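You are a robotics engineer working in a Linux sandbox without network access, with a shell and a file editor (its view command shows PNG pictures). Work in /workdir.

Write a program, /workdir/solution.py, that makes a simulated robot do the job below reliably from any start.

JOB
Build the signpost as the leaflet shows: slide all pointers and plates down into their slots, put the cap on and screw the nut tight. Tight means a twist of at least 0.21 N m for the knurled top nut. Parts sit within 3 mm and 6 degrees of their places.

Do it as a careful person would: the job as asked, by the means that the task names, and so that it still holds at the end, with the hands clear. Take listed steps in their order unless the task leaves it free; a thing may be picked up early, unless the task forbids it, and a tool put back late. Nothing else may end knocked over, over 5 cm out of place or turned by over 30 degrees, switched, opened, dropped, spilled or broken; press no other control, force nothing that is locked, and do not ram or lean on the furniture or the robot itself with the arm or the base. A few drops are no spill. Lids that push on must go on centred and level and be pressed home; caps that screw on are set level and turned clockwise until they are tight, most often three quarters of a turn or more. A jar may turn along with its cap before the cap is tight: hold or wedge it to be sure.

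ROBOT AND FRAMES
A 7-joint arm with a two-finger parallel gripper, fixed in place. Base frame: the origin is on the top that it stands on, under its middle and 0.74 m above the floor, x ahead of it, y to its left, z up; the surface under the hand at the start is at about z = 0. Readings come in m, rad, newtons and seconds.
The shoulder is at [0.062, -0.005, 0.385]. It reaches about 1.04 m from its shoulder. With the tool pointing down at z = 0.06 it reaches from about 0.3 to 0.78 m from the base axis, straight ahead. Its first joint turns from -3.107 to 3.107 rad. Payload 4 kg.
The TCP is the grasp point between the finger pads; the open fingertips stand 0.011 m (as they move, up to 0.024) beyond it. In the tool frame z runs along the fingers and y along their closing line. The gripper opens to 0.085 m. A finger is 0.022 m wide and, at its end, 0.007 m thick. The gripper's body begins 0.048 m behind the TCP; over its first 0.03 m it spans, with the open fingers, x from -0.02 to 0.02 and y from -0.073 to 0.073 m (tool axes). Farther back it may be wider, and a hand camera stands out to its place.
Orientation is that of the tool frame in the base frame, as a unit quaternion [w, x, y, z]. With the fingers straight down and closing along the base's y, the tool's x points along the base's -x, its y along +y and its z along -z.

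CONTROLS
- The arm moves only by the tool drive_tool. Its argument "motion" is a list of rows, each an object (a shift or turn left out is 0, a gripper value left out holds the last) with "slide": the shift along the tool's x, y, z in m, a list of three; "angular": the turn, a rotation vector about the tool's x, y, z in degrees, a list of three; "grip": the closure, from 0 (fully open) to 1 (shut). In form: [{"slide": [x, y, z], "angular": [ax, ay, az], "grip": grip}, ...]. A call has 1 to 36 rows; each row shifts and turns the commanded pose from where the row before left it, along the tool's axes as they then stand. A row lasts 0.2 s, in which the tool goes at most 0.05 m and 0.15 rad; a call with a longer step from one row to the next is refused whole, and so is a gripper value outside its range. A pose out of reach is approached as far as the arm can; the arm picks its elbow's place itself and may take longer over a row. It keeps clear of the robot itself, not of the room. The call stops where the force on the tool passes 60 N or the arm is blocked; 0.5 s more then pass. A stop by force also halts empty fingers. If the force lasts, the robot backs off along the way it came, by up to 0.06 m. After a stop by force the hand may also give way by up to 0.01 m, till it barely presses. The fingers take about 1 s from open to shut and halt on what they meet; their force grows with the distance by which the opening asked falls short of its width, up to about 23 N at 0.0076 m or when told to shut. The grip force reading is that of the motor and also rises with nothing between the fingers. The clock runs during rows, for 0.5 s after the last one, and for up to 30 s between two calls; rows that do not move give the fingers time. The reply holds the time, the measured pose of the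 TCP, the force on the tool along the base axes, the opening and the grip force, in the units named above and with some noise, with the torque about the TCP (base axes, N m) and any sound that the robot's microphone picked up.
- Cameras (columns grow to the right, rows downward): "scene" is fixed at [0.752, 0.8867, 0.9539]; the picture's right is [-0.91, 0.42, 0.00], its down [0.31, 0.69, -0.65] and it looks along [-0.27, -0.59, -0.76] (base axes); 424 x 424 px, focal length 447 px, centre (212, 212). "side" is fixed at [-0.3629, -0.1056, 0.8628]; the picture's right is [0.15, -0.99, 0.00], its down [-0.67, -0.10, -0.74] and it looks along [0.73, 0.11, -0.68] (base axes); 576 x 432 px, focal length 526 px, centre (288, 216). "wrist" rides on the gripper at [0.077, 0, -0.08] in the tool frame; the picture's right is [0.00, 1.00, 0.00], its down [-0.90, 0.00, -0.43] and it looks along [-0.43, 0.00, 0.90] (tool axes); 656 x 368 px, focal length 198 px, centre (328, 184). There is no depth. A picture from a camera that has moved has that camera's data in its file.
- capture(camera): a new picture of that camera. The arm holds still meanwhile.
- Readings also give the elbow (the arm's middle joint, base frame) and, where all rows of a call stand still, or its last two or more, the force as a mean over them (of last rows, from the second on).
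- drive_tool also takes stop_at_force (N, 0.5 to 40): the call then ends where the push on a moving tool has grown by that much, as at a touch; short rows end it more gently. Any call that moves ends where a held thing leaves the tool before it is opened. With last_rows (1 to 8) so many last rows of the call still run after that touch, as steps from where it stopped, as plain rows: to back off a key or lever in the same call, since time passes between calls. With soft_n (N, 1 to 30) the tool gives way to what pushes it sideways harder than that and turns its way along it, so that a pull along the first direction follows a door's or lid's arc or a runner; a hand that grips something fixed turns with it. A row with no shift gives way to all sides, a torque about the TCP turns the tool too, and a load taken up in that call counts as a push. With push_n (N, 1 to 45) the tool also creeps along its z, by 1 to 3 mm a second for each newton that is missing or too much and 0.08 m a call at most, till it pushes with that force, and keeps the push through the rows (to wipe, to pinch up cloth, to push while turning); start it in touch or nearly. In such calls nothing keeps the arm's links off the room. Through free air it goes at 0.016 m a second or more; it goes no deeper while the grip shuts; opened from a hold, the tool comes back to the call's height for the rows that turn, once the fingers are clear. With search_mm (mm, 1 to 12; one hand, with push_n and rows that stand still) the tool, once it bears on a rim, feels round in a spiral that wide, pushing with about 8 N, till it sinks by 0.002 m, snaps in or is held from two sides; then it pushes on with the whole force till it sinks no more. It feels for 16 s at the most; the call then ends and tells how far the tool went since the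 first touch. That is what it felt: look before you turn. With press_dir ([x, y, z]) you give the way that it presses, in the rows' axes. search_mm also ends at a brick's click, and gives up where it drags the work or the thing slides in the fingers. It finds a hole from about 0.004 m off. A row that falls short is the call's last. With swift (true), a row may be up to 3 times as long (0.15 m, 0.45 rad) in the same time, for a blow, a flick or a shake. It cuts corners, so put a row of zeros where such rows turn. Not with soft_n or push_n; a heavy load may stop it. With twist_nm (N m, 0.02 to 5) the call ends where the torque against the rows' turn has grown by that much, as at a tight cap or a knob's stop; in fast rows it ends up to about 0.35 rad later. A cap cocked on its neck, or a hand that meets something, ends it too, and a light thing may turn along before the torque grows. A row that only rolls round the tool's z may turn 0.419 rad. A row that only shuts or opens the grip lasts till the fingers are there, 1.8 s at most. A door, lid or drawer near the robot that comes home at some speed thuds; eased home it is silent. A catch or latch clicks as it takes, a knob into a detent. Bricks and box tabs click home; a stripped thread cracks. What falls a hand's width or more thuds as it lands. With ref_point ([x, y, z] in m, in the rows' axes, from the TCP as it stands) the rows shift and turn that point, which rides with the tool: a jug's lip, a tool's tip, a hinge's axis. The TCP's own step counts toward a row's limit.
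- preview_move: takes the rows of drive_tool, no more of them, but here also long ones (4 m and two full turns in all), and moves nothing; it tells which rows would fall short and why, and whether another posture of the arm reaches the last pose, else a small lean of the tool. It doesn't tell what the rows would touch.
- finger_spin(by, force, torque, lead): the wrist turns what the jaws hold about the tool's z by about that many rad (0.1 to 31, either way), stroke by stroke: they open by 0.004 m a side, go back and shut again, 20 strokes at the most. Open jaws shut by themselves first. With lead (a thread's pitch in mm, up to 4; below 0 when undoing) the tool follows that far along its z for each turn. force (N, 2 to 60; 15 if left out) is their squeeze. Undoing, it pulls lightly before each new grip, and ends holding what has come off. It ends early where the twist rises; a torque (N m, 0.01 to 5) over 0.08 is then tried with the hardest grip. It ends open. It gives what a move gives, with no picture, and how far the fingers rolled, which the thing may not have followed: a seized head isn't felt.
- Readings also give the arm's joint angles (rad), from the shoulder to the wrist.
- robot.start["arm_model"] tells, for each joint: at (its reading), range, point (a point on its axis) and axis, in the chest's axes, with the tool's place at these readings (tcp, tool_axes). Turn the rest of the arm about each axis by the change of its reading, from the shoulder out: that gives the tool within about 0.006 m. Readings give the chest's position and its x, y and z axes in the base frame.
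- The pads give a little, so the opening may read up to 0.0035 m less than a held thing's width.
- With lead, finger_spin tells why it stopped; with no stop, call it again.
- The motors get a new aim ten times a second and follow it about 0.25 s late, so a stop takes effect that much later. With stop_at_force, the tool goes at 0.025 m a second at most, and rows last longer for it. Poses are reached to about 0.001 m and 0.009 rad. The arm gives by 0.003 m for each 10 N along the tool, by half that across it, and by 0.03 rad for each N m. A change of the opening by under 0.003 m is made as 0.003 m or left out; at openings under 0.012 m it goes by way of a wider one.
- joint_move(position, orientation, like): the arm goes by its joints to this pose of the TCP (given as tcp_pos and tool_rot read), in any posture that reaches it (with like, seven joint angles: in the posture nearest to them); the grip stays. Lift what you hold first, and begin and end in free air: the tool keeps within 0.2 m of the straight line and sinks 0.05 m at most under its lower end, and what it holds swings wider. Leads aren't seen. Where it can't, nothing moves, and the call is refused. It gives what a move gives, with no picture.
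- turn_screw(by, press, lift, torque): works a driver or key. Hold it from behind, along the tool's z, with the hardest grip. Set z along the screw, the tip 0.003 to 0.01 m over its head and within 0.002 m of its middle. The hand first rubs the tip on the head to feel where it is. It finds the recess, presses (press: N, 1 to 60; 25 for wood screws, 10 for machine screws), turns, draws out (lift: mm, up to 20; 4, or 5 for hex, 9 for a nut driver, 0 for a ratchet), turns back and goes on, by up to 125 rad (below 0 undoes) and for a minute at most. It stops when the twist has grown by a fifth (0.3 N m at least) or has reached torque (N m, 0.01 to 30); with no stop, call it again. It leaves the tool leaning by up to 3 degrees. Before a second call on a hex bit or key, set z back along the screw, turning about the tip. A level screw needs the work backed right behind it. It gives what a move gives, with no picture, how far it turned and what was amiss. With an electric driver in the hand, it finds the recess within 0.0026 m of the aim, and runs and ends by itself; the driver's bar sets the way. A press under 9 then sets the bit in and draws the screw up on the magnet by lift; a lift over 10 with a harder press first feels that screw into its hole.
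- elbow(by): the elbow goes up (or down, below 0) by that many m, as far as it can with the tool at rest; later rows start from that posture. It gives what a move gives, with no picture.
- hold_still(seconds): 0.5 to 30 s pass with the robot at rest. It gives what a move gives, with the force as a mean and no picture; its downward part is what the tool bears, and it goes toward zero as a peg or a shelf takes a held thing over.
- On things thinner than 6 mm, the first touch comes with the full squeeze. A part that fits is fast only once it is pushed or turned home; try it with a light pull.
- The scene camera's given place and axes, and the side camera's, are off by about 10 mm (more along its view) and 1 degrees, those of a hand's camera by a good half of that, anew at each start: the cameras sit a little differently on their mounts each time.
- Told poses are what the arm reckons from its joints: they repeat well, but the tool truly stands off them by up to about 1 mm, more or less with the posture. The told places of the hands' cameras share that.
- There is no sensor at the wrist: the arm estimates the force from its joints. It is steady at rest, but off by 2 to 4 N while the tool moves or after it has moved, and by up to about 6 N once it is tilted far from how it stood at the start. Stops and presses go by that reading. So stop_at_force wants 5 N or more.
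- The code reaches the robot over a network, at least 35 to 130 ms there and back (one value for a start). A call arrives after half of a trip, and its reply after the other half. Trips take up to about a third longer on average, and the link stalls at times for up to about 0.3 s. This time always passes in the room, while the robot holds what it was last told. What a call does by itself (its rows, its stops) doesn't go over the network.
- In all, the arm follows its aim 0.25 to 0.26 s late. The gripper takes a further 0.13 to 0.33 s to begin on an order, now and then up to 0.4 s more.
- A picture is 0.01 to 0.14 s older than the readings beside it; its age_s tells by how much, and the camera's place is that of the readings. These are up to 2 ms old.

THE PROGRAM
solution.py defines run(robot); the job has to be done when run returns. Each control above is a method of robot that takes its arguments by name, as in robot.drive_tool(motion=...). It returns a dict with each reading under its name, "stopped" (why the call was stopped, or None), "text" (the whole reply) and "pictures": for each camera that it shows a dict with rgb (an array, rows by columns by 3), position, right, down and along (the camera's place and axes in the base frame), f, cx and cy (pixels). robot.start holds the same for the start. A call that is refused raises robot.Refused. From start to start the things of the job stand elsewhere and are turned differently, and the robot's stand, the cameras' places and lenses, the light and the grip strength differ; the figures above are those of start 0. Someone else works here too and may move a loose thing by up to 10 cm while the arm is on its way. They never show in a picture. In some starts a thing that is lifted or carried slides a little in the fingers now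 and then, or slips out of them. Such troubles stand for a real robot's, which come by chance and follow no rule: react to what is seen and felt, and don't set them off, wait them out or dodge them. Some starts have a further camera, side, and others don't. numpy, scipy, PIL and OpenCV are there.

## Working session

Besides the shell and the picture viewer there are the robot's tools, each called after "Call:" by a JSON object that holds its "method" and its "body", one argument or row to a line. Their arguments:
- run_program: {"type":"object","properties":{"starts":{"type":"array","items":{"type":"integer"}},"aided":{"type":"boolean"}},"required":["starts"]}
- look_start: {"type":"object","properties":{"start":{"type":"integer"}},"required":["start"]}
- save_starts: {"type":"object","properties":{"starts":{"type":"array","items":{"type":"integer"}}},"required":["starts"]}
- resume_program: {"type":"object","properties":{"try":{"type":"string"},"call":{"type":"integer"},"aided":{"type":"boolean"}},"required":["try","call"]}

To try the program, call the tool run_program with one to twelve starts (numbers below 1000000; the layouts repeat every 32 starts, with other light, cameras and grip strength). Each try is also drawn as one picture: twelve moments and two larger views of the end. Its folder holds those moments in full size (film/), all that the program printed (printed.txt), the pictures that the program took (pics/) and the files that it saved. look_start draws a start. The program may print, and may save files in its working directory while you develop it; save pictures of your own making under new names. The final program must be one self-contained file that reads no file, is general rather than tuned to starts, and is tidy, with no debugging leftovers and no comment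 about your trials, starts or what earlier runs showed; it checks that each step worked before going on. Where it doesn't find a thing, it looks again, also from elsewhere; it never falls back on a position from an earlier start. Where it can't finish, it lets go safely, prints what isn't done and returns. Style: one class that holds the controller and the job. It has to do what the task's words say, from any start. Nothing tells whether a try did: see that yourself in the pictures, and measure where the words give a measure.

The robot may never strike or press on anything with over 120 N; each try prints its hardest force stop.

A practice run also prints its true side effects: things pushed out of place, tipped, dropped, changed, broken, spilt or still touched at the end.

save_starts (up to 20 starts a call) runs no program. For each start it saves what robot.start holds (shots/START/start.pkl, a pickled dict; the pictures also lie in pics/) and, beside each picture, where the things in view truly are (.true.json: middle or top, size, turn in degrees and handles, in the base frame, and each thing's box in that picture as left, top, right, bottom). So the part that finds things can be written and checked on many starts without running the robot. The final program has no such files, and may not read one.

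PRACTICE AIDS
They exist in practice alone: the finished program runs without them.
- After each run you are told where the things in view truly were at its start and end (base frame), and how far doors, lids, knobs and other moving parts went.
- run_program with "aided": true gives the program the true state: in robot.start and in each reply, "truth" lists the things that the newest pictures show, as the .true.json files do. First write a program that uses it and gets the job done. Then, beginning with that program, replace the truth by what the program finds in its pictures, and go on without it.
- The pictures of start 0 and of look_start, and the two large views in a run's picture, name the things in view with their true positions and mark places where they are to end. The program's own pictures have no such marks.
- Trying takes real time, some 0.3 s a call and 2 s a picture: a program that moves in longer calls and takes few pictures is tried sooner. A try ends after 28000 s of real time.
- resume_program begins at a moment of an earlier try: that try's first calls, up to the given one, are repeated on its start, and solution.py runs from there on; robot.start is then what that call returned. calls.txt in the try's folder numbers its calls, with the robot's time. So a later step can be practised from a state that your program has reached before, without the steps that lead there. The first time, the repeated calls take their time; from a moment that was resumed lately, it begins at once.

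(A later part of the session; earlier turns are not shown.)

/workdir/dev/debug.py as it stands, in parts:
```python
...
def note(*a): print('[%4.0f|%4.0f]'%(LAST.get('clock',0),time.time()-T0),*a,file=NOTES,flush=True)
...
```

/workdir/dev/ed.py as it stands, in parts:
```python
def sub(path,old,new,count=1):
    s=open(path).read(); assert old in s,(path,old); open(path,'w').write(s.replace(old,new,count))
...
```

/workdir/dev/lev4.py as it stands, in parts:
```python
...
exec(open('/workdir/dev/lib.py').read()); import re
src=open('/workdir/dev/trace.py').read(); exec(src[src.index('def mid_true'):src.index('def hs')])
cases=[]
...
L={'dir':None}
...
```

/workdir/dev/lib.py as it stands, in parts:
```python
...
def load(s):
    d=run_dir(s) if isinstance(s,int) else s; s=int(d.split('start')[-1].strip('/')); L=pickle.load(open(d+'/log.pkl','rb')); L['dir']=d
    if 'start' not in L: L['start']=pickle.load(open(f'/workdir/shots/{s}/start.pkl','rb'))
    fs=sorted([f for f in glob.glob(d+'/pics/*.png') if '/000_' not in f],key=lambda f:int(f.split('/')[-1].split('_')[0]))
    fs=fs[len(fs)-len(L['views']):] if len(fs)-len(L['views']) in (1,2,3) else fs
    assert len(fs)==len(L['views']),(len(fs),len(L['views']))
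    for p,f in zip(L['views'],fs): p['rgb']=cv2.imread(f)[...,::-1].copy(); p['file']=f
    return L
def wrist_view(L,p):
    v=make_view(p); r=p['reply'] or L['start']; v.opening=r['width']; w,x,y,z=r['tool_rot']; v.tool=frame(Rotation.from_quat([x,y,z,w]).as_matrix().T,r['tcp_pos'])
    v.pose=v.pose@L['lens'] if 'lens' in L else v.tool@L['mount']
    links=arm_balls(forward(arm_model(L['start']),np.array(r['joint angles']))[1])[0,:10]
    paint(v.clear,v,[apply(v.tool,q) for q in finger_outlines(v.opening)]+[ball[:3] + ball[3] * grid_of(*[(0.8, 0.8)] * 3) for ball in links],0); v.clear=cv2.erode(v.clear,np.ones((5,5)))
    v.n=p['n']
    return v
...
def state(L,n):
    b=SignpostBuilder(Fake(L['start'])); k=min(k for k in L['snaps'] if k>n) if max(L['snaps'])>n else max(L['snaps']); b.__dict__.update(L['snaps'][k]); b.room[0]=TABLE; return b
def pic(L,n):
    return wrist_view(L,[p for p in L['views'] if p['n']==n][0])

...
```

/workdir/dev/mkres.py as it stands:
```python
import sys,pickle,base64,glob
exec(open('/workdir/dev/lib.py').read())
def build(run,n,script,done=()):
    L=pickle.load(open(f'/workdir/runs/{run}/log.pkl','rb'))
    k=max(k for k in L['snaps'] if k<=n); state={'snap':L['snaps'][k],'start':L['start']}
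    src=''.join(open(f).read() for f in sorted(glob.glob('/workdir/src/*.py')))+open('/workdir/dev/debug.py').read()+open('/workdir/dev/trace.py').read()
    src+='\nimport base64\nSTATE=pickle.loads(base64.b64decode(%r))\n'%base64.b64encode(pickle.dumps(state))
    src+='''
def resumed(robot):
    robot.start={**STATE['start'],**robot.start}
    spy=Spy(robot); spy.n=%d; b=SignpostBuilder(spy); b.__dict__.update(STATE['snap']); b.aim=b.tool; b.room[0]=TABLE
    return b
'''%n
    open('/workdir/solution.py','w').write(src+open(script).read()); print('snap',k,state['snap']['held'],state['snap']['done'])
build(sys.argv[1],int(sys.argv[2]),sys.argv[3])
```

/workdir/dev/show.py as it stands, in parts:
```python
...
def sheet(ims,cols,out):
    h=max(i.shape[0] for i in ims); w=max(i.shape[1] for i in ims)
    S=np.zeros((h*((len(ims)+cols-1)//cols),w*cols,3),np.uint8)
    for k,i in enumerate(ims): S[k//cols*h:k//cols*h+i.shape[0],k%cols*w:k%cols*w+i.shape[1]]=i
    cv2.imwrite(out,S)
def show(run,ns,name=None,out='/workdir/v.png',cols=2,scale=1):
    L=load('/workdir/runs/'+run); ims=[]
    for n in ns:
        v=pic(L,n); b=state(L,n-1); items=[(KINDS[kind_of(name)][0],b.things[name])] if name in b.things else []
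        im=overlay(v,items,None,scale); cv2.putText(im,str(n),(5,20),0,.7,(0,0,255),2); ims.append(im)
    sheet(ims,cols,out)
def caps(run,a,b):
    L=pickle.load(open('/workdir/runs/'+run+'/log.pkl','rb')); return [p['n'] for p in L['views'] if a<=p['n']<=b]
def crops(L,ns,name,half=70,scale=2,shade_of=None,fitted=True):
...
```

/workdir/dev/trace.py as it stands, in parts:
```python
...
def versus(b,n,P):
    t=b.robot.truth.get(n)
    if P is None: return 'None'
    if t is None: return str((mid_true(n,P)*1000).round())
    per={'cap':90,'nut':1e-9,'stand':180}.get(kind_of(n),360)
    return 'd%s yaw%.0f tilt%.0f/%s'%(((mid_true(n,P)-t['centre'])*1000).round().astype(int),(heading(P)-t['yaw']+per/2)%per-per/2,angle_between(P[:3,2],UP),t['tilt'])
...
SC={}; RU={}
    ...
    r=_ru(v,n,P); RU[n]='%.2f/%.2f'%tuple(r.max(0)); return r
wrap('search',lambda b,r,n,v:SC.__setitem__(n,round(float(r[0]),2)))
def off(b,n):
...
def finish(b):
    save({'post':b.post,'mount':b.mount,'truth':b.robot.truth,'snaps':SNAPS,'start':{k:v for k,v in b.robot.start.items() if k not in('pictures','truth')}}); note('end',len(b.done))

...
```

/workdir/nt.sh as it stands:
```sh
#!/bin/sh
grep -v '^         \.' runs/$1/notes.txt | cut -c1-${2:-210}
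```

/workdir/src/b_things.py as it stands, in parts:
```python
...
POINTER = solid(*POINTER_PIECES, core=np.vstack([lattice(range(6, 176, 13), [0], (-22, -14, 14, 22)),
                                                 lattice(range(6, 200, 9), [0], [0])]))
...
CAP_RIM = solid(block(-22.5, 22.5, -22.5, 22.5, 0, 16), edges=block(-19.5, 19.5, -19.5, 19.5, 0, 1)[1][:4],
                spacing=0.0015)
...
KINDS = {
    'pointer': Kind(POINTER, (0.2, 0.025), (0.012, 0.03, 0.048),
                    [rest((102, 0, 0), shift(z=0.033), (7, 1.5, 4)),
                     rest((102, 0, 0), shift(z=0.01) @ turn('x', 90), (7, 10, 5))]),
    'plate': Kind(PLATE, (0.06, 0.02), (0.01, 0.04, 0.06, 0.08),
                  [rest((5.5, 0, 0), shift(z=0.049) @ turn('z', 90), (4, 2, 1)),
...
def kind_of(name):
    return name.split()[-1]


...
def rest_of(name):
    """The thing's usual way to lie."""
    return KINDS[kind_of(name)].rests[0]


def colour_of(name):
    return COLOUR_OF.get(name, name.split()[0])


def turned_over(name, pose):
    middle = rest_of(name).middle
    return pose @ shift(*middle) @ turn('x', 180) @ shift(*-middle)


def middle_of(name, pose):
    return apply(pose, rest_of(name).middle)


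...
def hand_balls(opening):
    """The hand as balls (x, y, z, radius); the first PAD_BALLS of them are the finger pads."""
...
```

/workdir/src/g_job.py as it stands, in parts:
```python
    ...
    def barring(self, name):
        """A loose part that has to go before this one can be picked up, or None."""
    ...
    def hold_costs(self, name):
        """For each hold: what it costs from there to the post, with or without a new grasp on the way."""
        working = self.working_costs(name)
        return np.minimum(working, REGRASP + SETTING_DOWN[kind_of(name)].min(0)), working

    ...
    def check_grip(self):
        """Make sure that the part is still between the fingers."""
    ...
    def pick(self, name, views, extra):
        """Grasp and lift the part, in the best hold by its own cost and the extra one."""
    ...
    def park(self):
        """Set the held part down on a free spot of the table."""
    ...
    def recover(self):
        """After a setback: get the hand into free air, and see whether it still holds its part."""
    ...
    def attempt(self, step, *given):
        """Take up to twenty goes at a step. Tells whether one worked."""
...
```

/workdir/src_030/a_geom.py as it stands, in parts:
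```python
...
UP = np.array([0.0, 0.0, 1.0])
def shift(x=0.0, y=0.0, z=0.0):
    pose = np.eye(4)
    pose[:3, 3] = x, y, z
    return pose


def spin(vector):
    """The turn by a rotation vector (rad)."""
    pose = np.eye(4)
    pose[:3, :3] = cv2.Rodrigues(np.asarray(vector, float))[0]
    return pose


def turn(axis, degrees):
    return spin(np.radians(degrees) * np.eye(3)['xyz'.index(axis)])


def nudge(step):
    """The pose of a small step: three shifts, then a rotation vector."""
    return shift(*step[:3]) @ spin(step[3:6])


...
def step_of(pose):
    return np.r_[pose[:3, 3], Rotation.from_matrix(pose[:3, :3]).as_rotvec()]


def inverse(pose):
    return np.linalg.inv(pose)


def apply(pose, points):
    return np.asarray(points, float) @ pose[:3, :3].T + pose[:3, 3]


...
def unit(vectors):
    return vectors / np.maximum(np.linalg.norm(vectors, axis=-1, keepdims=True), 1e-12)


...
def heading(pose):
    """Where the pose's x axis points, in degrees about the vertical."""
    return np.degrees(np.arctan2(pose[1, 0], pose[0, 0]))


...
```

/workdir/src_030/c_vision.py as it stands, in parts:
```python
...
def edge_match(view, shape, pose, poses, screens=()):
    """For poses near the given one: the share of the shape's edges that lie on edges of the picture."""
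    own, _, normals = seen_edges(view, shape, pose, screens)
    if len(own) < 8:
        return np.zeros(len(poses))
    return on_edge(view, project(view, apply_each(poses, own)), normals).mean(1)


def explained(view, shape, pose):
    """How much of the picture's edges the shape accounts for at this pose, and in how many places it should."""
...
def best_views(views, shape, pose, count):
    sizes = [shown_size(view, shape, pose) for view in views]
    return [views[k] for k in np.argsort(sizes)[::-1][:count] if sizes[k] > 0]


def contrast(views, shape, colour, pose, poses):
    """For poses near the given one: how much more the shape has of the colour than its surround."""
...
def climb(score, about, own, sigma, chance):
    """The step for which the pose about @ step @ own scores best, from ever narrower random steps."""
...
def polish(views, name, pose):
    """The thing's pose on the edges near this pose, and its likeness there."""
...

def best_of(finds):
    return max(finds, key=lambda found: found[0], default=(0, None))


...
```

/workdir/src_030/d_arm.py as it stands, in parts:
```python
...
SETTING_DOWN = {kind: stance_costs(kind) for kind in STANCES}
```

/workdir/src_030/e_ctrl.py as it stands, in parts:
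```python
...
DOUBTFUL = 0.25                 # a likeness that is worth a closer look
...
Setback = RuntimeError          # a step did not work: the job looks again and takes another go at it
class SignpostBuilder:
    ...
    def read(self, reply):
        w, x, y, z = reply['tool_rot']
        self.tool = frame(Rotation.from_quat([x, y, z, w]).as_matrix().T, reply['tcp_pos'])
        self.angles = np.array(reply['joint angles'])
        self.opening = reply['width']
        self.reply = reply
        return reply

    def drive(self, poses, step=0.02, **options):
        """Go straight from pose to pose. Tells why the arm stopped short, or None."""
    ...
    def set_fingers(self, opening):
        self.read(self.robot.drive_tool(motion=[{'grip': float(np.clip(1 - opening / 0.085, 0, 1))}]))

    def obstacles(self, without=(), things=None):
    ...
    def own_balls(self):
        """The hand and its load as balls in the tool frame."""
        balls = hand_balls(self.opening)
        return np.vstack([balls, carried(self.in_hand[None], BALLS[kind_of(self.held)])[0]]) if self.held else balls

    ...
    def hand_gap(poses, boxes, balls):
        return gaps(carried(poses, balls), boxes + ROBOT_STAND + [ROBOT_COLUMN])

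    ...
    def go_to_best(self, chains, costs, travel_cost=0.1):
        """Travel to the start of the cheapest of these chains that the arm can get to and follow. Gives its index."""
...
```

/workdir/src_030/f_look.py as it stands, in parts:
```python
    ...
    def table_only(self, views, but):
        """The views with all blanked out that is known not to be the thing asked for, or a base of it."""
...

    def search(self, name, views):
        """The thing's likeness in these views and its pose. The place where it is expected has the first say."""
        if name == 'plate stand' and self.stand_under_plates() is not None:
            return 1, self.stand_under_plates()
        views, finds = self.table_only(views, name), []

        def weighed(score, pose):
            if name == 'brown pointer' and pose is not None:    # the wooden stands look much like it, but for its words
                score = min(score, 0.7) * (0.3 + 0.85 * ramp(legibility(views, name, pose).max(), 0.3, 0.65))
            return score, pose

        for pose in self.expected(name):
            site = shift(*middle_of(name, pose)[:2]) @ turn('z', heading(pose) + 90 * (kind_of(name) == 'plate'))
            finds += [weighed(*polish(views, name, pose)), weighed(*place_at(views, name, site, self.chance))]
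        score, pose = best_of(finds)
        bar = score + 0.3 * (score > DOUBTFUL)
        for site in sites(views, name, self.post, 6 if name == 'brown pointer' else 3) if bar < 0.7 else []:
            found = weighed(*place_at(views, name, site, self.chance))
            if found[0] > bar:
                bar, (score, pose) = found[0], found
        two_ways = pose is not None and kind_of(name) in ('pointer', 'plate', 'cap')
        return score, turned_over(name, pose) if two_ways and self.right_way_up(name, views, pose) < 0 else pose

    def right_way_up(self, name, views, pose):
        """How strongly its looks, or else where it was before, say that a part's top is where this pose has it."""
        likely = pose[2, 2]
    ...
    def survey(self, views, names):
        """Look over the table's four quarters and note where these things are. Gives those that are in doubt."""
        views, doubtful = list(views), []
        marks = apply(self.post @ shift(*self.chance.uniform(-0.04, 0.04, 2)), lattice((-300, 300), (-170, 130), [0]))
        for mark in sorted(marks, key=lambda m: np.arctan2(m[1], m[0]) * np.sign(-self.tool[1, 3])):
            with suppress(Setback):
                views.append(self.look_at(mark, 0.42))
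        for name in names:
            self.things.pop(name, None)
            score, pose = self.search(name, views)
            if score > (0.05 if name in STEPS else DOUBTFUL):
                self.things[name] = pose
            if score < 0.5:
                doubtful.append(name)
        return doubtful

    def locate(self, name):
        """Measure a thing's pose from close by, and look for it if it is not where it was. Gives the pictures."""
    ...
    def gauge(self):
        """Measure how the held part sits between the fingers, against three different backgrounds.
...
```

```bash
cd /workdir && export OMP_NUM_THREADS=1 OPENBLAS_NUM_THREADS=1 && ./nt.sh 030_start40 | sed -n 109,119p; python - <<'E'
exec(open('dev/ed.py').read())
sub('src/c_vision.py','''def best_of(finds):''','''def propped(views, name, pose, chance):
    """The part's likeliest pose near this one if it leans or lies on something, and its likeness there."""
    shape, (length, _), _, _ = KINDS[kind_of(name)]
    near, middle, tries = best_views(views, shape, pose, 3), shift(*middle_of(name, pose)), []
    about = shift(z=0.008) @ middle @ turn('z', heading(pose) * (shape is POINTER))
    pitch = min(1, 0.07 / length)               # a long thing slopes less along its length

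    def score(pose, poses):
        edges = np.mean([edge_match(view, shape, pose, poses) for view in near], 0)
        return contrast(near, shape, colour_of(name), pose, poses) + edges
    for side, tilt in product(np.radians(range(0, 360, 45)), (0.25, 0.7)):
        own = spin(tilt * np.array([np.cos(side), pitch * np.sin(side), 0])) @ inverse(about) @ shift(z=0.008) @ pose
        step = climb(score, about, own, np.array([0.005, 0.005, 0.007, 0.2, 0.2 * pitch, 0.25 * pitch]), chance)
        tries.append(polish(near, name, about @ nudge(step) @ own))
    return best_of(tries)


def best_of(finds):''')
E
cat > dev/lev5.py <<'E'
# leaning search at each logged locate: python dev/lev5.py 'PATTERNS' kinds part parts
exec(open('/workdir/dev/lev4.py').read().split("for d,n,name in cases")[0])
for d,n,name in cases[int(sys.argv[3])::int(sys.argv[4])]:
    if L['dir']!=d: L=load(d)
    ps=[p for p in L['views'] if p['n']<=n][-2:]; b=state(L,ps[0]['n']-1); L['mount']=b.mount; vs=[wrist_view(L,p) for p in ps]
    b.robot.truth={t['name']:t for p in ps for t in p['truth'] or []}
    sc,P=b.search(name,vs)
    if P is None: continue
    t0=time.time(); s2,Q=propped(b.table_only(vs,name),name,P,b.chance); s1=polish(b.table_only(vs,name),name,P)[0]
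    print(d[14:],n,name[:6],'%.2f'%s1,versus(b,name,P),'| %+.2f'%(s2-s1),versus(b,name,Q),'ang %.0f'%np.degrees(np.linalg.norm(step_of(inverse(P)@Q)[3:])),'%.0fs'%(time.time()-t0),flush=True)
E
(python dev/lev5.py '030_start40' cap 0 2 > tmp/a.txt 2>&1 &) ; python dev/lev5.py '030_start40' cap 1 2 > tmp/b.txt 2>&1; sleep 8; cat tmp/a.txt tmp/b.txt
```

```text
[1018|1603] 548 locate post cap d[ 0  1 -1] yaw0 tilt0/0 0.85 
[1037|1621] 557  picked (x0 z25 l-0) last [0.85, 1, 0.82]
[1037|1622] 557   explored 5
[1039|1625] call 558 joint_move STOPPED the held thing left the tool; the commanded pose is now the measured one
[1039|1625] 558 SETBACK the arm stopped: the held thing left the tool @ build fit_in over_seat go_to_best travel swing
[1053|1641] 563 locate post cap d[1 1 0] yaw-0 tilt1/0 0.87 
[1068|1661] 571  picked (x-2 z27 l-15) last [0.85, 1, 0.86]
[1071|1665] call 572 joint_move STOPPED the held thing left the tool; the commanded pose is now the measured one
[1071|1665] 572 SETBACK the arm stopped: the held thing left the tool @ build fit_in over_seat go_to_best travel swing
[1091|1693] 582 locate post cap d[ 3  0 -6] yaw-4 tilt1/37 0.56 
[1091|1693] 582 SETBACK no hold on the post cap was in reach @ build fetch pick
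030_start40 548 post c 0.85 d[ 0  0 -1] yaw0 tilt0/0 | +0.00 d[ 0  1 -1] yaw0 tilt1/0 ang 2 1s
030_start40 582 post c 0.59 d[ 2 -1 -7] yaw-6 tilt1/37 | +0.28 d[ 0  0 -1] yaw-0 tilt37/37 ang 37 1s
030_start40 594 post c 0.66 d[ 0  1 -6] yaw2 tilt1/37 | +0.20 d[0 1 0] yaw1 tilt35/37 ang 35 1s
030_start40 607 post c 0.63 d[ 2  1 -8] yaw-1 tilt1/37 | +0.20 d[ 0  1 -1] yaw0 tilt37/37 ang 37 1s
030_start40 618 post c 0.56 d[  3  -1 -12] yaw-5 tilt1/37 | +0.31 d[ 0  0 -2] yaw-0 tilt37/37 ang 36 1s
030_start40 631 post c 0.67 d[ 0  1 -9] yaw1 tilt2/37 | +0.18 d[0 1 0] yaw1 tilt36/37 ang 34 1s
030_start40 653 post c 0.54 d[ 1 -1 -7] yaw0 tilt1/37 | +0.23 d[0 0 0] yaw-0 tilt38/37 ang 37 1s
030_start40 665 post c 0.68 d[ 0  1 -8] yaw1 tilt1/37 | +0.16 d[0 0 0] yaw-1 tilt37/37 ang 37 1s
030_start40 678 post c 0.63 d[ 3 -1 -8] yaw-4 tilt2/37 | +0.20 d[0 0 0] yaw-0 tilt37/37 ang 36 1s
030_start40 690 post c 0.61 d[  1   0 -13] yaw1 tilt2/37 | +0.29 d[ 0  0 -1] yaw0 tilt38/37 ang 36 1s
030_start40 563 post c 0.87 d[1 0 0] yaw-0 tilt1/0 | +0.00 d[ 1  0 -1] yaw-0 tilt3/0 ang 2 1s
030_start40 588 post c 0.64 d[ 3  0 -7] yaw-2 tilt1/37 | +0.18 d[1 1 0] yaw0 tilt37/37 ang 37 1s
030_start40 600 post c 0.58 d[  3  -2 -11] yaw-8 tilt2/37 | +0.32 d[ 0  0 -1] yaw1 tilt39/37 ang 38 1s
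030_start40 613 post c 0.68 d[ 0  1 -6] yaw2 tilt1/37 | +0.18 d[0 1 0] yaw1 tilt37/37 ang 37 1s
030_start40 625 post c 0.63 d[ 2  1 -8] yaw-0 tilt1/37 | +0.19 d[0 1 0] yaw0 tilt37/37 ang 37 1s
030_start40 637 post c 0.57 d[  2  -2 -11] yaw-8 tilt1/37 | +0.33 d[ 0  0 -1] yaw1 tilt37/37 ang 38 1s
030_start40 659 post c 0.63 d[ 2  0 -6] yaw-1 tilt1/37 | +0.20 d[ 0  0 -1] yaw1 tilt38/37 ang 37 1s
030_start40 671 post c 0.59 d[  1  -2 -13] yaw-6 tilt2/37 | +0.30 d[ 0  0 -1] yaw1 tilt36/37 ang 35 1s
030_start40 684 post c 0.65 d[ 0  1 -6] yaw1 tilt1/37 | +0.19 d[0 0 0] yaw-1 tilt37/37 ang 37 1s
030_start40 697 post c 0.64 d[ 2  0 -9] yaw-2 tilt2/37 | +0.20 d[0 0 0] yaw-0 tilt38/37 ang 37 1s
```

```bash
cd /workdir && export OMP_NUM_THREADS=1 OPENBLAS_NUM_THREADS=1 && (timeout 560 python dev/lev5.py '030_start5* 030_start6* 030_start39 030_start49' 'cap nut plate pointer' 0 2 > tmp/a.txt 2>&1 &) ; timeout 560 python dev/lev5.py '030_start5* 030_start6* 030_start39 030_start49' 'cap nut plate pointer' 1 2 > tmp/b.txt 2>&1; sleep 8; cat tmp/a.txt tmp/b.txt | wc -l;  cat tmp/a.txt tmp/b.txt | grep -E "\| \+0\.(0[2-9]|[1-9])"
```

```text
145
030_start39 486 knurle 0.82 d[0 0 0] yaw0 tilt0/0 | +0.02 d[0 0 0] yaw0 tilt6/0 ang 7 1s
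030_start49 36 house  0.58 d[0 1 3] yaw-1 tilt1/0 | +0.02 d[0 1 1] yaw-1 tilt1/0 ang 2 1s
030_start49 68 green  0.75 d[0 0 3] yaw-0 tilt1/0 | +0.04 d[-1  0  0] yaw-1 tilt1/0 ang 2 1s
030_start49 111 green  0.81 d[0 2 1] yaw-158 tilt90/90 | +0.02 d[0 1 0] yaw-1 tilt90/90 ang 1 1s
030_start49 546 blue p 0.79 d[-2 -1 -2] yaw-0 tilt81/81 | +0.02 d[-2 -1 -1] yaw-0 tilt85/81 ang 4 1s
030_start49 639 blue p 0.68 d[-3  0  0] yaw-1 tilt1/0 | +0.04 d[0 1 1] yaw-0 tilt1/0 ang 1 2s
030_start50 116 red po 0.77 d[1 1 2] yaw0 tilt2/0 | +0.02 d[1 1 1] yaw-0 tilt1/0 ang 1 1s
030_start50 446 knurle 0.80 d[0 1 0] yaw0 tilt0/0 | +0.02 d[0 1 0] yaw0 tilt4/0 ang 5 1s
030_start54 46 red po 0.75 d[1 2 2] yaw-0 tilt2/0 | +0.03 d[1 2 0] yaw-1 tilt1/0 ang 1 2s
030_start54 491 knurle 0.78 d[ 0  0 -1] yaw0 tilt0/0 | +0.02 d[0 0 0] yaw0 tilt7/0 ang 7 1s
030_start55 47 knurle 0.88 d[0 0 0] yaw0 tilt0/0 | +0.03 d[0 0 0] yaw0 tilt7/0 ang 7 1s
030_start55 488 knurle 0.86 d[0 0 0] yaw0 tilt0/0 | +0.02 d[0 0 0] yaw-0 tilt7/0 ang 7 1s
030_start55 576 knurle 0.87 d[-1  0 -1] yaw0 tilt0/0 | +0.02 d[-1  0 -1] yaw-0 tilt5/0 ang 8 1s
030_start56 109 knurle 0.89 d[-1 -1  1] yaw-0 tilt0/0 | +0.03 d[-1  0  2] yaw-0 tilt9/0 ang 10 1s
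030_start59 245 pink p 0.67 d[-2 -3  0] yaw-0 tilt3/4 | +0.02 d[-1  0 -1] yaw-0 tilt4/4 ang 3 1s
030_start63 124 blue p 0.67 d[-4  0  2] yaw0 tilt1/0 | +0.05 d[-1  0 -1] yaw0 tilt0/0 ang 1 1s
030_start63 487 knurle 0.83 d[-1  0  1] yaw0 tilt0/0 | +0.02 d[-1  0  1] yaw0 tilt8/0 ang 8 1s
030_start49 43 knurle 0.81 d[-2  0  1] yaw0 tilt0/0 | +0.03 d[-2  0  1] yaw0 tilt9/0 ang 11 1s
030_start49 83 green  0.76 d[1 5 5] yaw1 tilt92/97 | +0.02 d[-2  1 -1] yaw-1 tilt97/97 ang 5 2s
030_start49 184 green  0.79 d[-1  2  0] yaw41 tilt90/90 | +0.03 d[-2  2  1] yaw26 tilt90/90 ang 0 1s
030_start49 612 blue p 0.80 d[1 1 0] yaw-45 tilt90/90 | +0.03 d[1 1 0] yaw-103 tilt90/90 ang 1 2s
030_start49 841 knurle 0.82 d[-1  0  1] yaw0 tilt0/0 | +0.03 d[-1  0  1] yaw-0 tilt7/0 ang 8 1s
030_start50 73 brown  0.45 d[-1  1 -3] yaw0 tilt3/0 | +0.02 d[-4  5 -9] yaw3 tilt33/0 ang 31 1s
030_start50 329 house  0.73 d[ 0 -1  1] yaw-0 tilt0/0 | +0.02 d[ 0 -1  2] yaw-0 tilt0/0 ang 0 1s
030_start54 39 house  0.50 d[1 0 0] yaw0 tilt0/0 | +0.03 d[ 4 -1  1] yaw-1 tilt5/0 ang 5 1s
030_start54 71 green  0.70 d[-1 -3  3] yaw-1 tilt3/0 | +0.09 d[-1  1  1] yaw-0 tilt2/0 ang 2 1s
030_start54 249 blue p 0.70 d[ 0 -1  2] yaw0 tilt2/0 | +0.06 d[ 2 -4  7] yaw-0 tilt8/0 ang 6 1s
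030_start55 500 knurle 0.86 d[ 0  0 -1] yaw-0 tilt0/0 | +0.02 d[ 0  0 -1] yaw-0 tilt6/0 ang 8 1s
030_start55 589 knurle 0.85 d[0 0 0] yaw0 tilt0/0 | +0.02 d[0 1 2] yaw0 tilt14/0 ang 14 1s
030_start56 142 brown  0.70 d[ 0 -2  0] yaw0 tilt1/0 | +0.03 d[ 0 -2  0] yaw-0 tilt1/0 ang 1 1s
030_start59 124 green  0.70 d[2 1 3] yaw-0 tilt3/0 | +0.07 d[0 1 0] yaw-0 tilt0/0 ang 3 1s
030_start59 426 house  0.58 d[0 1 0] yaw-1 tilt0/0 | +0.02 d[0 4 0] yaw-0 tilt4/0 ang 4 1s
030_start63 360 snowfl 0.68 d[0 0 1] yaw-1 tilt0/0 | +0.02 d[-2  1  1] yaw-0 tilt3/0 ang 3 1s
```

```bash
cd /workdir && python - <<'E'
exec(open('dev/ed.py').read())
sub('src/f_look.py','''    def search(self, name, views):
        """The thing's likeness in these views and its pose. The place where it is expected has the first say."""
''','''    def search(self, name, views, close_by=True):
        """The thing's likeness in these views and its pose. The place where it is expected has the first say."""
''')
sub('src/f_look.py','''                bar, (score, pose) = found[0], found
''','''                bar, (score, pose) = found[0], found
        if close_by and score > DOUBTFUL:
            found = weighed(*propped(views, name, pose, self.chance))
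            if found[0] > max(score + 0.1, 0.5):
                score, pose = found
''')
sub('src/f_look.py',"score, pose = self.search(name, views)\n            if score > (0.05","score, pose = self.search(name, views, close_by=False)\n            if score > (0.05")
sub('dev/trace.py',"lambda b,r,n,v:SC","lambda b,r,n,v,**k:SC")
E
for r in 030_start54 030_start59 030_start61 030_start63 029_start10; do echo $r; ./nt.sh $r | grep "height blue"; done
cat > dev/t3.py <<'E'
def toss_on(b,name,rng):
    mid=rest_of(name).middle; poses=[]
    bases=[n for n in ('first rack','second rack','plate stand') if n in b.things]
    for _ in range(300):
        n=bases[rng.integers(len(bases))]; hx,hy=(.095,.072) if 'rack' in n else (.078,.028)
        p=rng.uniform(-1,1,2); p=p/np.abs(p).max()*[hx,hy]*rng.uniform(.75,1.12)
        s=apply(b.things[n],[*p,0]); ax=rng.normal(size=3)*[1,1,0]
        poses.append(shift(*s[:2],{'pointer':.085,'plate':.095}.get(kind_of(name),.06))@spin(unit(ax)*rng.uniform(0,.6))@turn('z',rng.uniform(0,360))@shift(*-mid))
    at=np.array(poses)@inverse(b.in_hand); ok=(b.hand_gap(at,b.obstacles(),b.own_balls())>.008)&(b.hand_gap(at,b.obstacles(),hand_balls(.085))>.008)
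    b.go_to_best(at[:,None],np.where(ok,rng.uniform(0,3,len(at)),np.inf),.1)
    b.set_fingers(.085); b.robot.hold_still(seconds=2); b.opening=0
    try: b.check_grip()
    except Setback: pass
    b.opening=.085; b.drive([shift(z=.06)@b.aim]); note(b.robot.n,'TOSSED',name)
def run(robot):
    b=resumed(robot); rng=np.random.default_rng(int(abs(b.post[0,3])*1e5))
    try:
        for k in range(3):
          for n in ['yellow pointer','snowflake plate','post cap','knurled top nut']:
            def get():
                if b.held is None:
                    x=b.barring(n)
                    if x: note('barring',x); b.pick(x,b.locate(x),SETTING_DOWN[kind_of(x)].min(0)); b.park()
                    b.pick(n,b.locate(n),b.hold_costs(n)[0]); b.gauge()
                elif b.held!=n: b.park(); raise Setback('other')
            def tries():
                for _ in range(4):
                    try: get(); return True
                    except Setback as e: b.recover()
            if not tries(): note('GAVE UP',n); continue
            try: toss_on(b,n,rng)
            except Setback: b.recover(); b.attempt(lambda: b.held and b.park())
    except Exception: note(traceback.format_exc())
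    finally: finish(b)
E
```

```text
030_start54
[ 592|1022] 308 height blue pointer -2 d[0 0 2] yaw0 tilt0/1
030_start59
[ 658|1119] 344 height blue pointer -2 d[0 1 2] yaw-0 tilt0/1
030_start61
[ 645|1109] 349 height blue pointer -1 d[0 0 2] yaw0 tilt0/1
030_start63
[ 631|1114] 315 height blue pointer -2 d[-1  1  2] yaw0 tilt0/1
029_start10
[ 516|1090] 269 height blue pointer -2 d[0 0 2] yaw-0 tilt0/1
```

```bash
cd /workdir && python dev/mkres.py 030_start54 309 dev/t3.py; sed -n 306,311p runs/030_start54/calls.txt | cut -c1-150
```

```text
snap 309 None ['green pointer', 'brown pointer', 'red pointer', 'pink pointer', 'blue pointer']
306 589.4 s joint_move
307 592.5 s joint_move
308 592.6 s capture
309 597.9 s joint_move
310 597.9 s capture
311 605.2 s joint_move
```

Call:
{"method": "resume_program", "body": {
  "try": "030_start54",
  "call": 309,
  "aided": true
}}

```text
start 54: the program ran to its end; ended at 1548 s after 411 calls; force stops 0; side effects: none; picture: runs/031_start54/film.png
truly, at the start (base frame, m): yellow pointer middle [0.402, 0.017, 0.028], turned -126.0 degrees; pink pointer middle [0.215, 0.031, 0.04], turned -83.0 degrees; brown pointer middle [0.298, 0.299, 0.028], turned 71.0 degrees; blue pointer middle [0.137, 0.725, 0.028], turned 82.0 degrees; red pointer middle [0.342, 0.603, 0.028], turned -5.0 degrees; green pointer middle [0.428, 0.808, 0.028], turned 74.0 degrees; snowflake plate middle [0.383, 0.317, 0.051], turned 4.0 degrees; house name plate middle [0.388, 0.228, 0.051], turned 4.0 degrees; post cap middle [0.395, 0.44, 0.008], turned -153.0 degrees; knurled top nut middle [0.487, 0.31, 0.013], turned -128.0 degrees
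truly, at the end (base frame, m): yellow pointer middle [0.358, 0.72, 0.023], turned -1.0 degrees; pink pointer middle [0.26, 0.286, 0.131], turned -90.0 degrees; brown pointer middle [0.26, 0.286, 0.076], turned -90.0 degrees; blue pointer middle [0.26, 0.514, 0.186], turned 90.0 degrees; red pointer middle [0.26, 0.514, 0.131], turned 90.0 degrees; green pointer middle [0.26, 0.514, 0.076], turned 90.0 degrees; snowflake plate middle [0.301, -0.121, 0.006], turned 161.0 degrees; house name plate middle [0.388, 0.228, 0.051], turned 4.0 degrees; post cap middle [0.513, 0.295, 0.023], turned -151.0 degrees; knurled top nut middle [0.252, 0.334, 0.013], turned -122.0 degrees; plate stand middle [0.386, 0.273, 0.013], turned 94.0 degrees; pointer stand middle [0.268, 0.05, 0.014], turned 97.0 degrees; pointer stand middle [0.29, 0.745, 0.014], turned 90.0 degrees
```

```bash
cd /workdir && ./nt.sh 031_start54 150
```

```text
[ 607| 618] 313 locate yellow pointer d[ 1  0 -2] yaw0 tilt0/0 0.85 0.73/0.50
[ 622| 635] 320  picked (x42 z19 l-0) last [0.77, 1, 0.6]
[ 626| 643] 326  gauge (x42 z19 l-0) w 0.004 [-1.1 -0.2 -0.3  0.1  0.  -0.1] d[ 0  0 -2] yaw0 tilt0/0 m 0.68
[ 637| 655] 330 TOSSED yellow pointer
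[ 646| 668] 335 locate snowflake plate d[1 1 0] yaw-0 tilt1/0 0.79 
[ 664| 687] 342  picked (x15 z26 l50) last [0.68, 1, 0.49]
[ 668| 695] 348  gauge (x15 z26 l50) w 0.064 [ 0.7 -0.1  1.   0.   1.2  0. ] d[1 0 0] yaw0 tilt0/0 m 0.65
[ 680| 711] 354 TOSSED snowflake plate
[ 694| 726] 359 locate post cap d[1 1 0] yaw0 tilt1/0 0.87 
[ 709| 744] 366  picked (x0 z25 l-0) last [0.88, 1, 0.87]
[ 712| 752] 372  gauge (x0 z25 l-0) w 0.0452 [-0.8 -0.1  0.9  0.1  0.  -0.1] d[ 1 -1 -1] yaw0 tilt1/0 m 0.86
[ 725| 770] 378 TOSSED post cap
[ 735| 782] 383 locate knurled top nut d[ 1  0 -1] yaw0 tilt0/0 0.77 
[ 742| 790] 386 SETBACK the knurled top nut has been moved @ tries get pick
[ 764| 817] 397 locate knurled top nut d[ 0  0 -1] yaw0 tilt0/0 0.75 
[ 777| 832] 404  picked (x0 z26 l0) last [0.7, 1, 0.76]
[ 781| 841] 410  gauge (x0 z26 l0) w 0.03 [-2.9 -0.1  3.7  0.   0.   0. ] d[-2  0 -4] yaw-0 tilt0/0 m 0.71
[ 793| 858] 415 TOSSED knurled top nut
[ 803| 871] 420 locate yellow pointer d[ 0 -1 -3] yaw0 tilt116/120 0.57 0.58/0.82
[ 821| 891] 428  picked (x75 z0 l15* edge) last [0.52, 1, 0.7]
[ 825| 900] 434  gauge (x75 z0 l15* edge) w 0.0552 [-2.3 -0.3  3.2  0.   0.  -0. ] d[ 0 -1  1] yaw-1 tilt116/121 m 0.57
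[ 846| 930] 441 TOSSED yellow pointer
[ 879| 975] 454 locate snowflake plate d[1 1 0] yaw2 tilt102/102 0.7 
[ 900| 998] 462  picked (x-17 z20 l-90*) last [0.72, 1, 0.58]
[ 904|1007] 468  gauge (x-17 z20 l-90*) w 0.014 [-0.2 -0.   1.1  0.  -0.2 -0.1] d[ 0  2 -1] yaw1 tilt102/102 m 0.51
[ 904|1008] 468   explored 3
[ 906|1013] REFUSED joint_move it found no way there; nothing moved from [ 1.29  1.29 -0.12  0.3   0.06  1.14  2.98] to [ 0.88  1.26 -0.08  0.49 -0.71
[ 906|1013] REFUSED joint_move it found no way there; nothing moved from [ 1.29  1.29 -0.12  0.3   0.06  1.14  2.98] to [ 0.47  1.23 -0.04  0.68 -1.49
[ 906|1013] 469   explored 2
[ 922|1036] 475 TOSSED snowflake plate
[ 944|1066] 483 locate post cap d[ 1  2 -1] yaw0 tilt0/0 0.82 
[ 966|1091] 491  picked (x-0 z27 l-0) last [0.87, 1, 0.78]
[ 969|1101] 497  gauge (x-0 z27 l-0) w 0.0452 [-0.8 -0.2  1.1  0.   0.  -0. ] d[ 0  1 -1] yaw1 tilt1/0 m 0.72
[ 984|1130] 502 TOSSED post cap
[ 997|1151] 507   explored 4
[1024|1178] 514   explored 2
[1031|1189] 517 locate knurled top nut d[ 0  0 -3] yaw0 tilt0/0 0.84 
[1042|1206] 518 SETBACK no clear way for the arm @ tries get pick drag go_to_best
[1053|1227] 522   explored 5
[1072|1254] 529 locate knurled top nut d[ 0  1 -3] yaw-0 tilt0/0 0.78 
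[1082|1272] 530 SETBACK no clear way for the arm @ tries get pick drag go_to_best
[1084|1277] 531   explored 4
[1099|1300] 537   explored 4
[1118|1329] 543 locate knurled top nut d[ 0  1 -1] yaw0 tilt0/0 0.79 
[1128|1347] 544 SETBACK no clear way for the arm @ tries get pick drag go_to_best
[1130|1352] 545   explored 4
[1146|1376] 551   explored 3
[1163|1400] 556 locate knurled top nut d[ 0  0 -1] yaw-0 tilt0/0 0.82 
[1172|1418] 557 SETBACK no clear way for the arm @ tries get pick drag go_to_best
[1174|1420] GAVE UP knurled top nut
[1188|1445] 565 locate yellow pointer d[ 0  0 -2] yaw0 tilt78/78 0.77 0.55/0.82
[1206|1470] 573  picked (x55 z0 l30* edge) last [0.86, 1, 0.79]
[1209|1479] 579  gauge (x55 z0 l30* edge) w 0.0552 [-1.3 -0.   2.   0.1 -0.1  0.2] d[-2  1  0] yaw0 tilt78/78 m 0.76
[1225|1506] 585 TOSSED yellow pointer
[1268|1568] 603 survey | snowf 0.39 d[ 1  2 -1] yaw123 tilt90/90
[1286|1593] 609 locate snowflake plate d[ 0  2 -1] yaw68 tilt90/90 0.46 
[1310|1622] 618  picked (x22 z20 l60) last [0.59, 1, 0.68]
[1316|1635] 624  gauge (x22 z20 l60) w 0.064 [-2.6 -0.3  2.1  0.2  0.8  0. ] d[2 3 1] yaw-110 tilt91/90 m 0.72
[1329|1659] 630 TOSSED snowflake plate
[1341|1676] 637 locate post cap d[ 0  0 -1] yaw0 tilt144/37 0.89 
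[1361|1704] 646  picked (x-0 z-10 l-0*) last [0.9, 1, 0.9]
[1365|1714] 652  gauge (x-0 z-10 l-0*) w 0.0452 [ 0.2  0.   0.9  0.   0.1 -0. ] d[ 0 -1 -1] yaw0 tilt144/37 m 0.95
[1365|1714] 652 SETBACK no clear way for the arm @ run toss_on go_to_best
[1380|1749] 661  gauge (x-0 z-10 l-0*) w 0.0452 [-0.2  0.   1.5  0.   0.  -0. ] d[ 2 -2  0] yaw1 tilt90/91 m 0.96
[1385|1760] call 664 drive_tool STOPPED stopped in row 8: the force on the tool changed by as much as was asked; the commanded pose now lies on the ro
[1388|1763] 666  let go
[1388|1763] 666  parked
[1388|1766] 666   explored 3
[1410|1793] 673   explored 4
[1431|1817] 679 locate knurled top nut d[-1  1  0] yaw0 tilt0/0 0.82 
[1441|1834] 680 SETBACK no clear way for the arm @ tries get pick drag go_to_best
[1452|1853] 684   explored 3
[1464|1874] 689 locate knurled top nut d[ 0  0 -3] yaw0 tilt0/0 0.8 
[1473|1892] 690 SETBACK no clear way for the arm @ tries get pick drag go_to_best
[1475|1896] 691   explored 3
[1489|1918] 697   explored 4
[1499|1935] 702 locate knurled top nut d[ 0  0 -2] yaw-0 tilt0/0 0.79 
[1508|1952] 703 SETBACK no clear way for the arm @ tries get pick drag go_to_best
[1510|1957] 704   explored 3
[1527|1981] 711   explored 4
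[1537|1998] 716 locate knurled top nut d[ 0  0 -3] yaw-0 tilt0/0 0.79 
[1547|2016] 717 SETBACK no clear way for the arm @ tries get pick drag go_to_best
[1548|2018] GAVE UP knurled top nut
[1548|2018] end 5
```

```bash
cd /workdir && export OMP_NUM_THREADS=1 OPENBLAS_NUM_THREADS=1 && cat > tmp/c1.py <<'E'
exec(open('/workdir/dev/show.py').read())
L=load('/workdir/runs/031_start54'); ns=caps('031_start54',631,661); print(ns)
ims=crops(L,ns[:3]+ns[-3:],'post cap',half=50,scale=4,fitted=False); sheet(ims,3,'/workdir/v.png')
b=state(L,637); L['mount']=b.mount; P=b.things['post cap']; print(P.round(2), state(L,630).things['post cap'].round(2))
for n in ns[:3]:
    v=pic(L,n); print(n,[explained(v,CAP_RIM,Q) for Q in (P,turned_over('post cap',P))],unit(apply(inverse(P),v.pose[:3,3])).round(2))
E
python tmp/c1.py
```

```text
[634, 637, 642, 647, 649, 651, 656, 658, 660]
[[ 0.67 -0.61 -0.42  0.41]
 [-0.74 -0.53 -0.41  0.35]
 [ 0.02  0.58 -0.81  0.03]
 [ 0.    0.    0.    1.  ]] [[-0.32  0.66  0.68  0.41]
 [-0.88  0.06 -0.47  0.35]
 [-0.35 -0.75  0.56  0.02]
 [ 0.    0.    0.    1.  ]]
634 [(np.float64(5.057629962793024), 55), (0, 1)] [-0.12  0.67 -0.73]
637 [(np.float64(-3.201214814402688), 56), (0, 1)] [ 0.59  0.24 -0.77]
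642 [(np.float64(-9.232787122866394), 56), (0, 1)] [ 0.03  0.28 -0.96]
```

View /workdir/v.png

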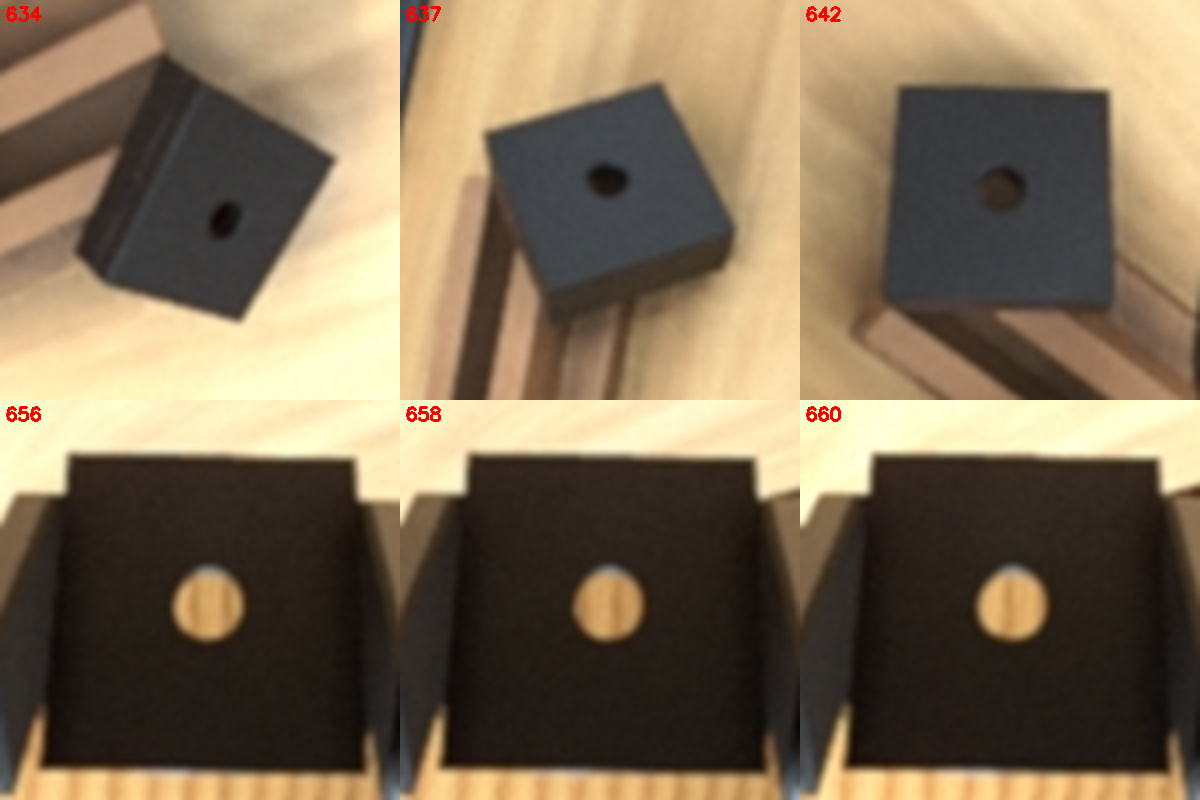

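```bash
cd /workdir && grep -H "locate post cap" runs/0[12]*/notes.txt runs/03*/notes.txt | grep -v "tilt[0-9]/[0-3] \|tilt[0-9]/0$\|030_start40" | cut -c1-120
```

```text
runs/026_start2/notes.txt:[ 578| 537] 287 locate post cap d[-1  0  0] yaw0 tilt179/180 0.82 
runs/026_start2/notes.txt:[ 630| 598] 315 locate post cap d[ 0  0 -1] yaw13 tilt90/90 0.74 
runs/031_start54/notes.txt:[1341|1676] 637 locate post cap d[ 0  0 -1] yaw0 tilt144/37 0.89 
```

```bash
cd /workdir && export OMP_NUM_THREADS=1 OPENBLAS_NUM_THREADS=1 && ./nt.sh 026_start2 120 | grep -A8 "287 locate"; cat > tmp/c1.py <<'E'
exec(open('/workdir/dev/show.py').read())
L=load('/workdir/runs/026_start2'); ns=caps('026_start2',278,330); print(ns)
ims=crops(L,ns[:12],'post cap',half=50,scale=3,fitted=False); sheet(ims,4,'/workdir/v.png')
E
python tmp/c1.py
```

```text
[ 578| 537] 287 locate post cap d[-1  0  0] yaw0 tilt179/180 0.82 
[ 592| 550] 294  picked (x-4 z-11 l-30*) last [0.79, 1, 0.81]
[ 609| 579] 304  gauge (x-4 z-11 l-30*) w 0.0451 [-0.8 -0.1  0.9  0.   0.2 -0. ] d[ 0  1 -1] yaw-20 tilt90/91 m 0.92
[ 617| 587] 309  let go
[ 617| 587] 309  parked
[ 630| 598] 315 locate post cap d[ 0  0 -1] yaw13 tilt90/90 0.74 
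[ 645| 610] 323  picked (x-5 z26 l-45) last [0.44, 1, 0.89]
[ 661| 634] 332  gauge (x-5 z26 l-45) w 0.0451 [-1.   0.  -0.9  0.1 -0.3 -0.1] d[0 0 0] yaw-0 tilt0/2 m 0.93
[ 673| 651] 350   steps 14 sight [-0. -0.] [-0. -0.] [-0. -0.]
[280, 282, 284, 287, 290, 299, 301, 303, 312, 315, 319, 327, 329]
```

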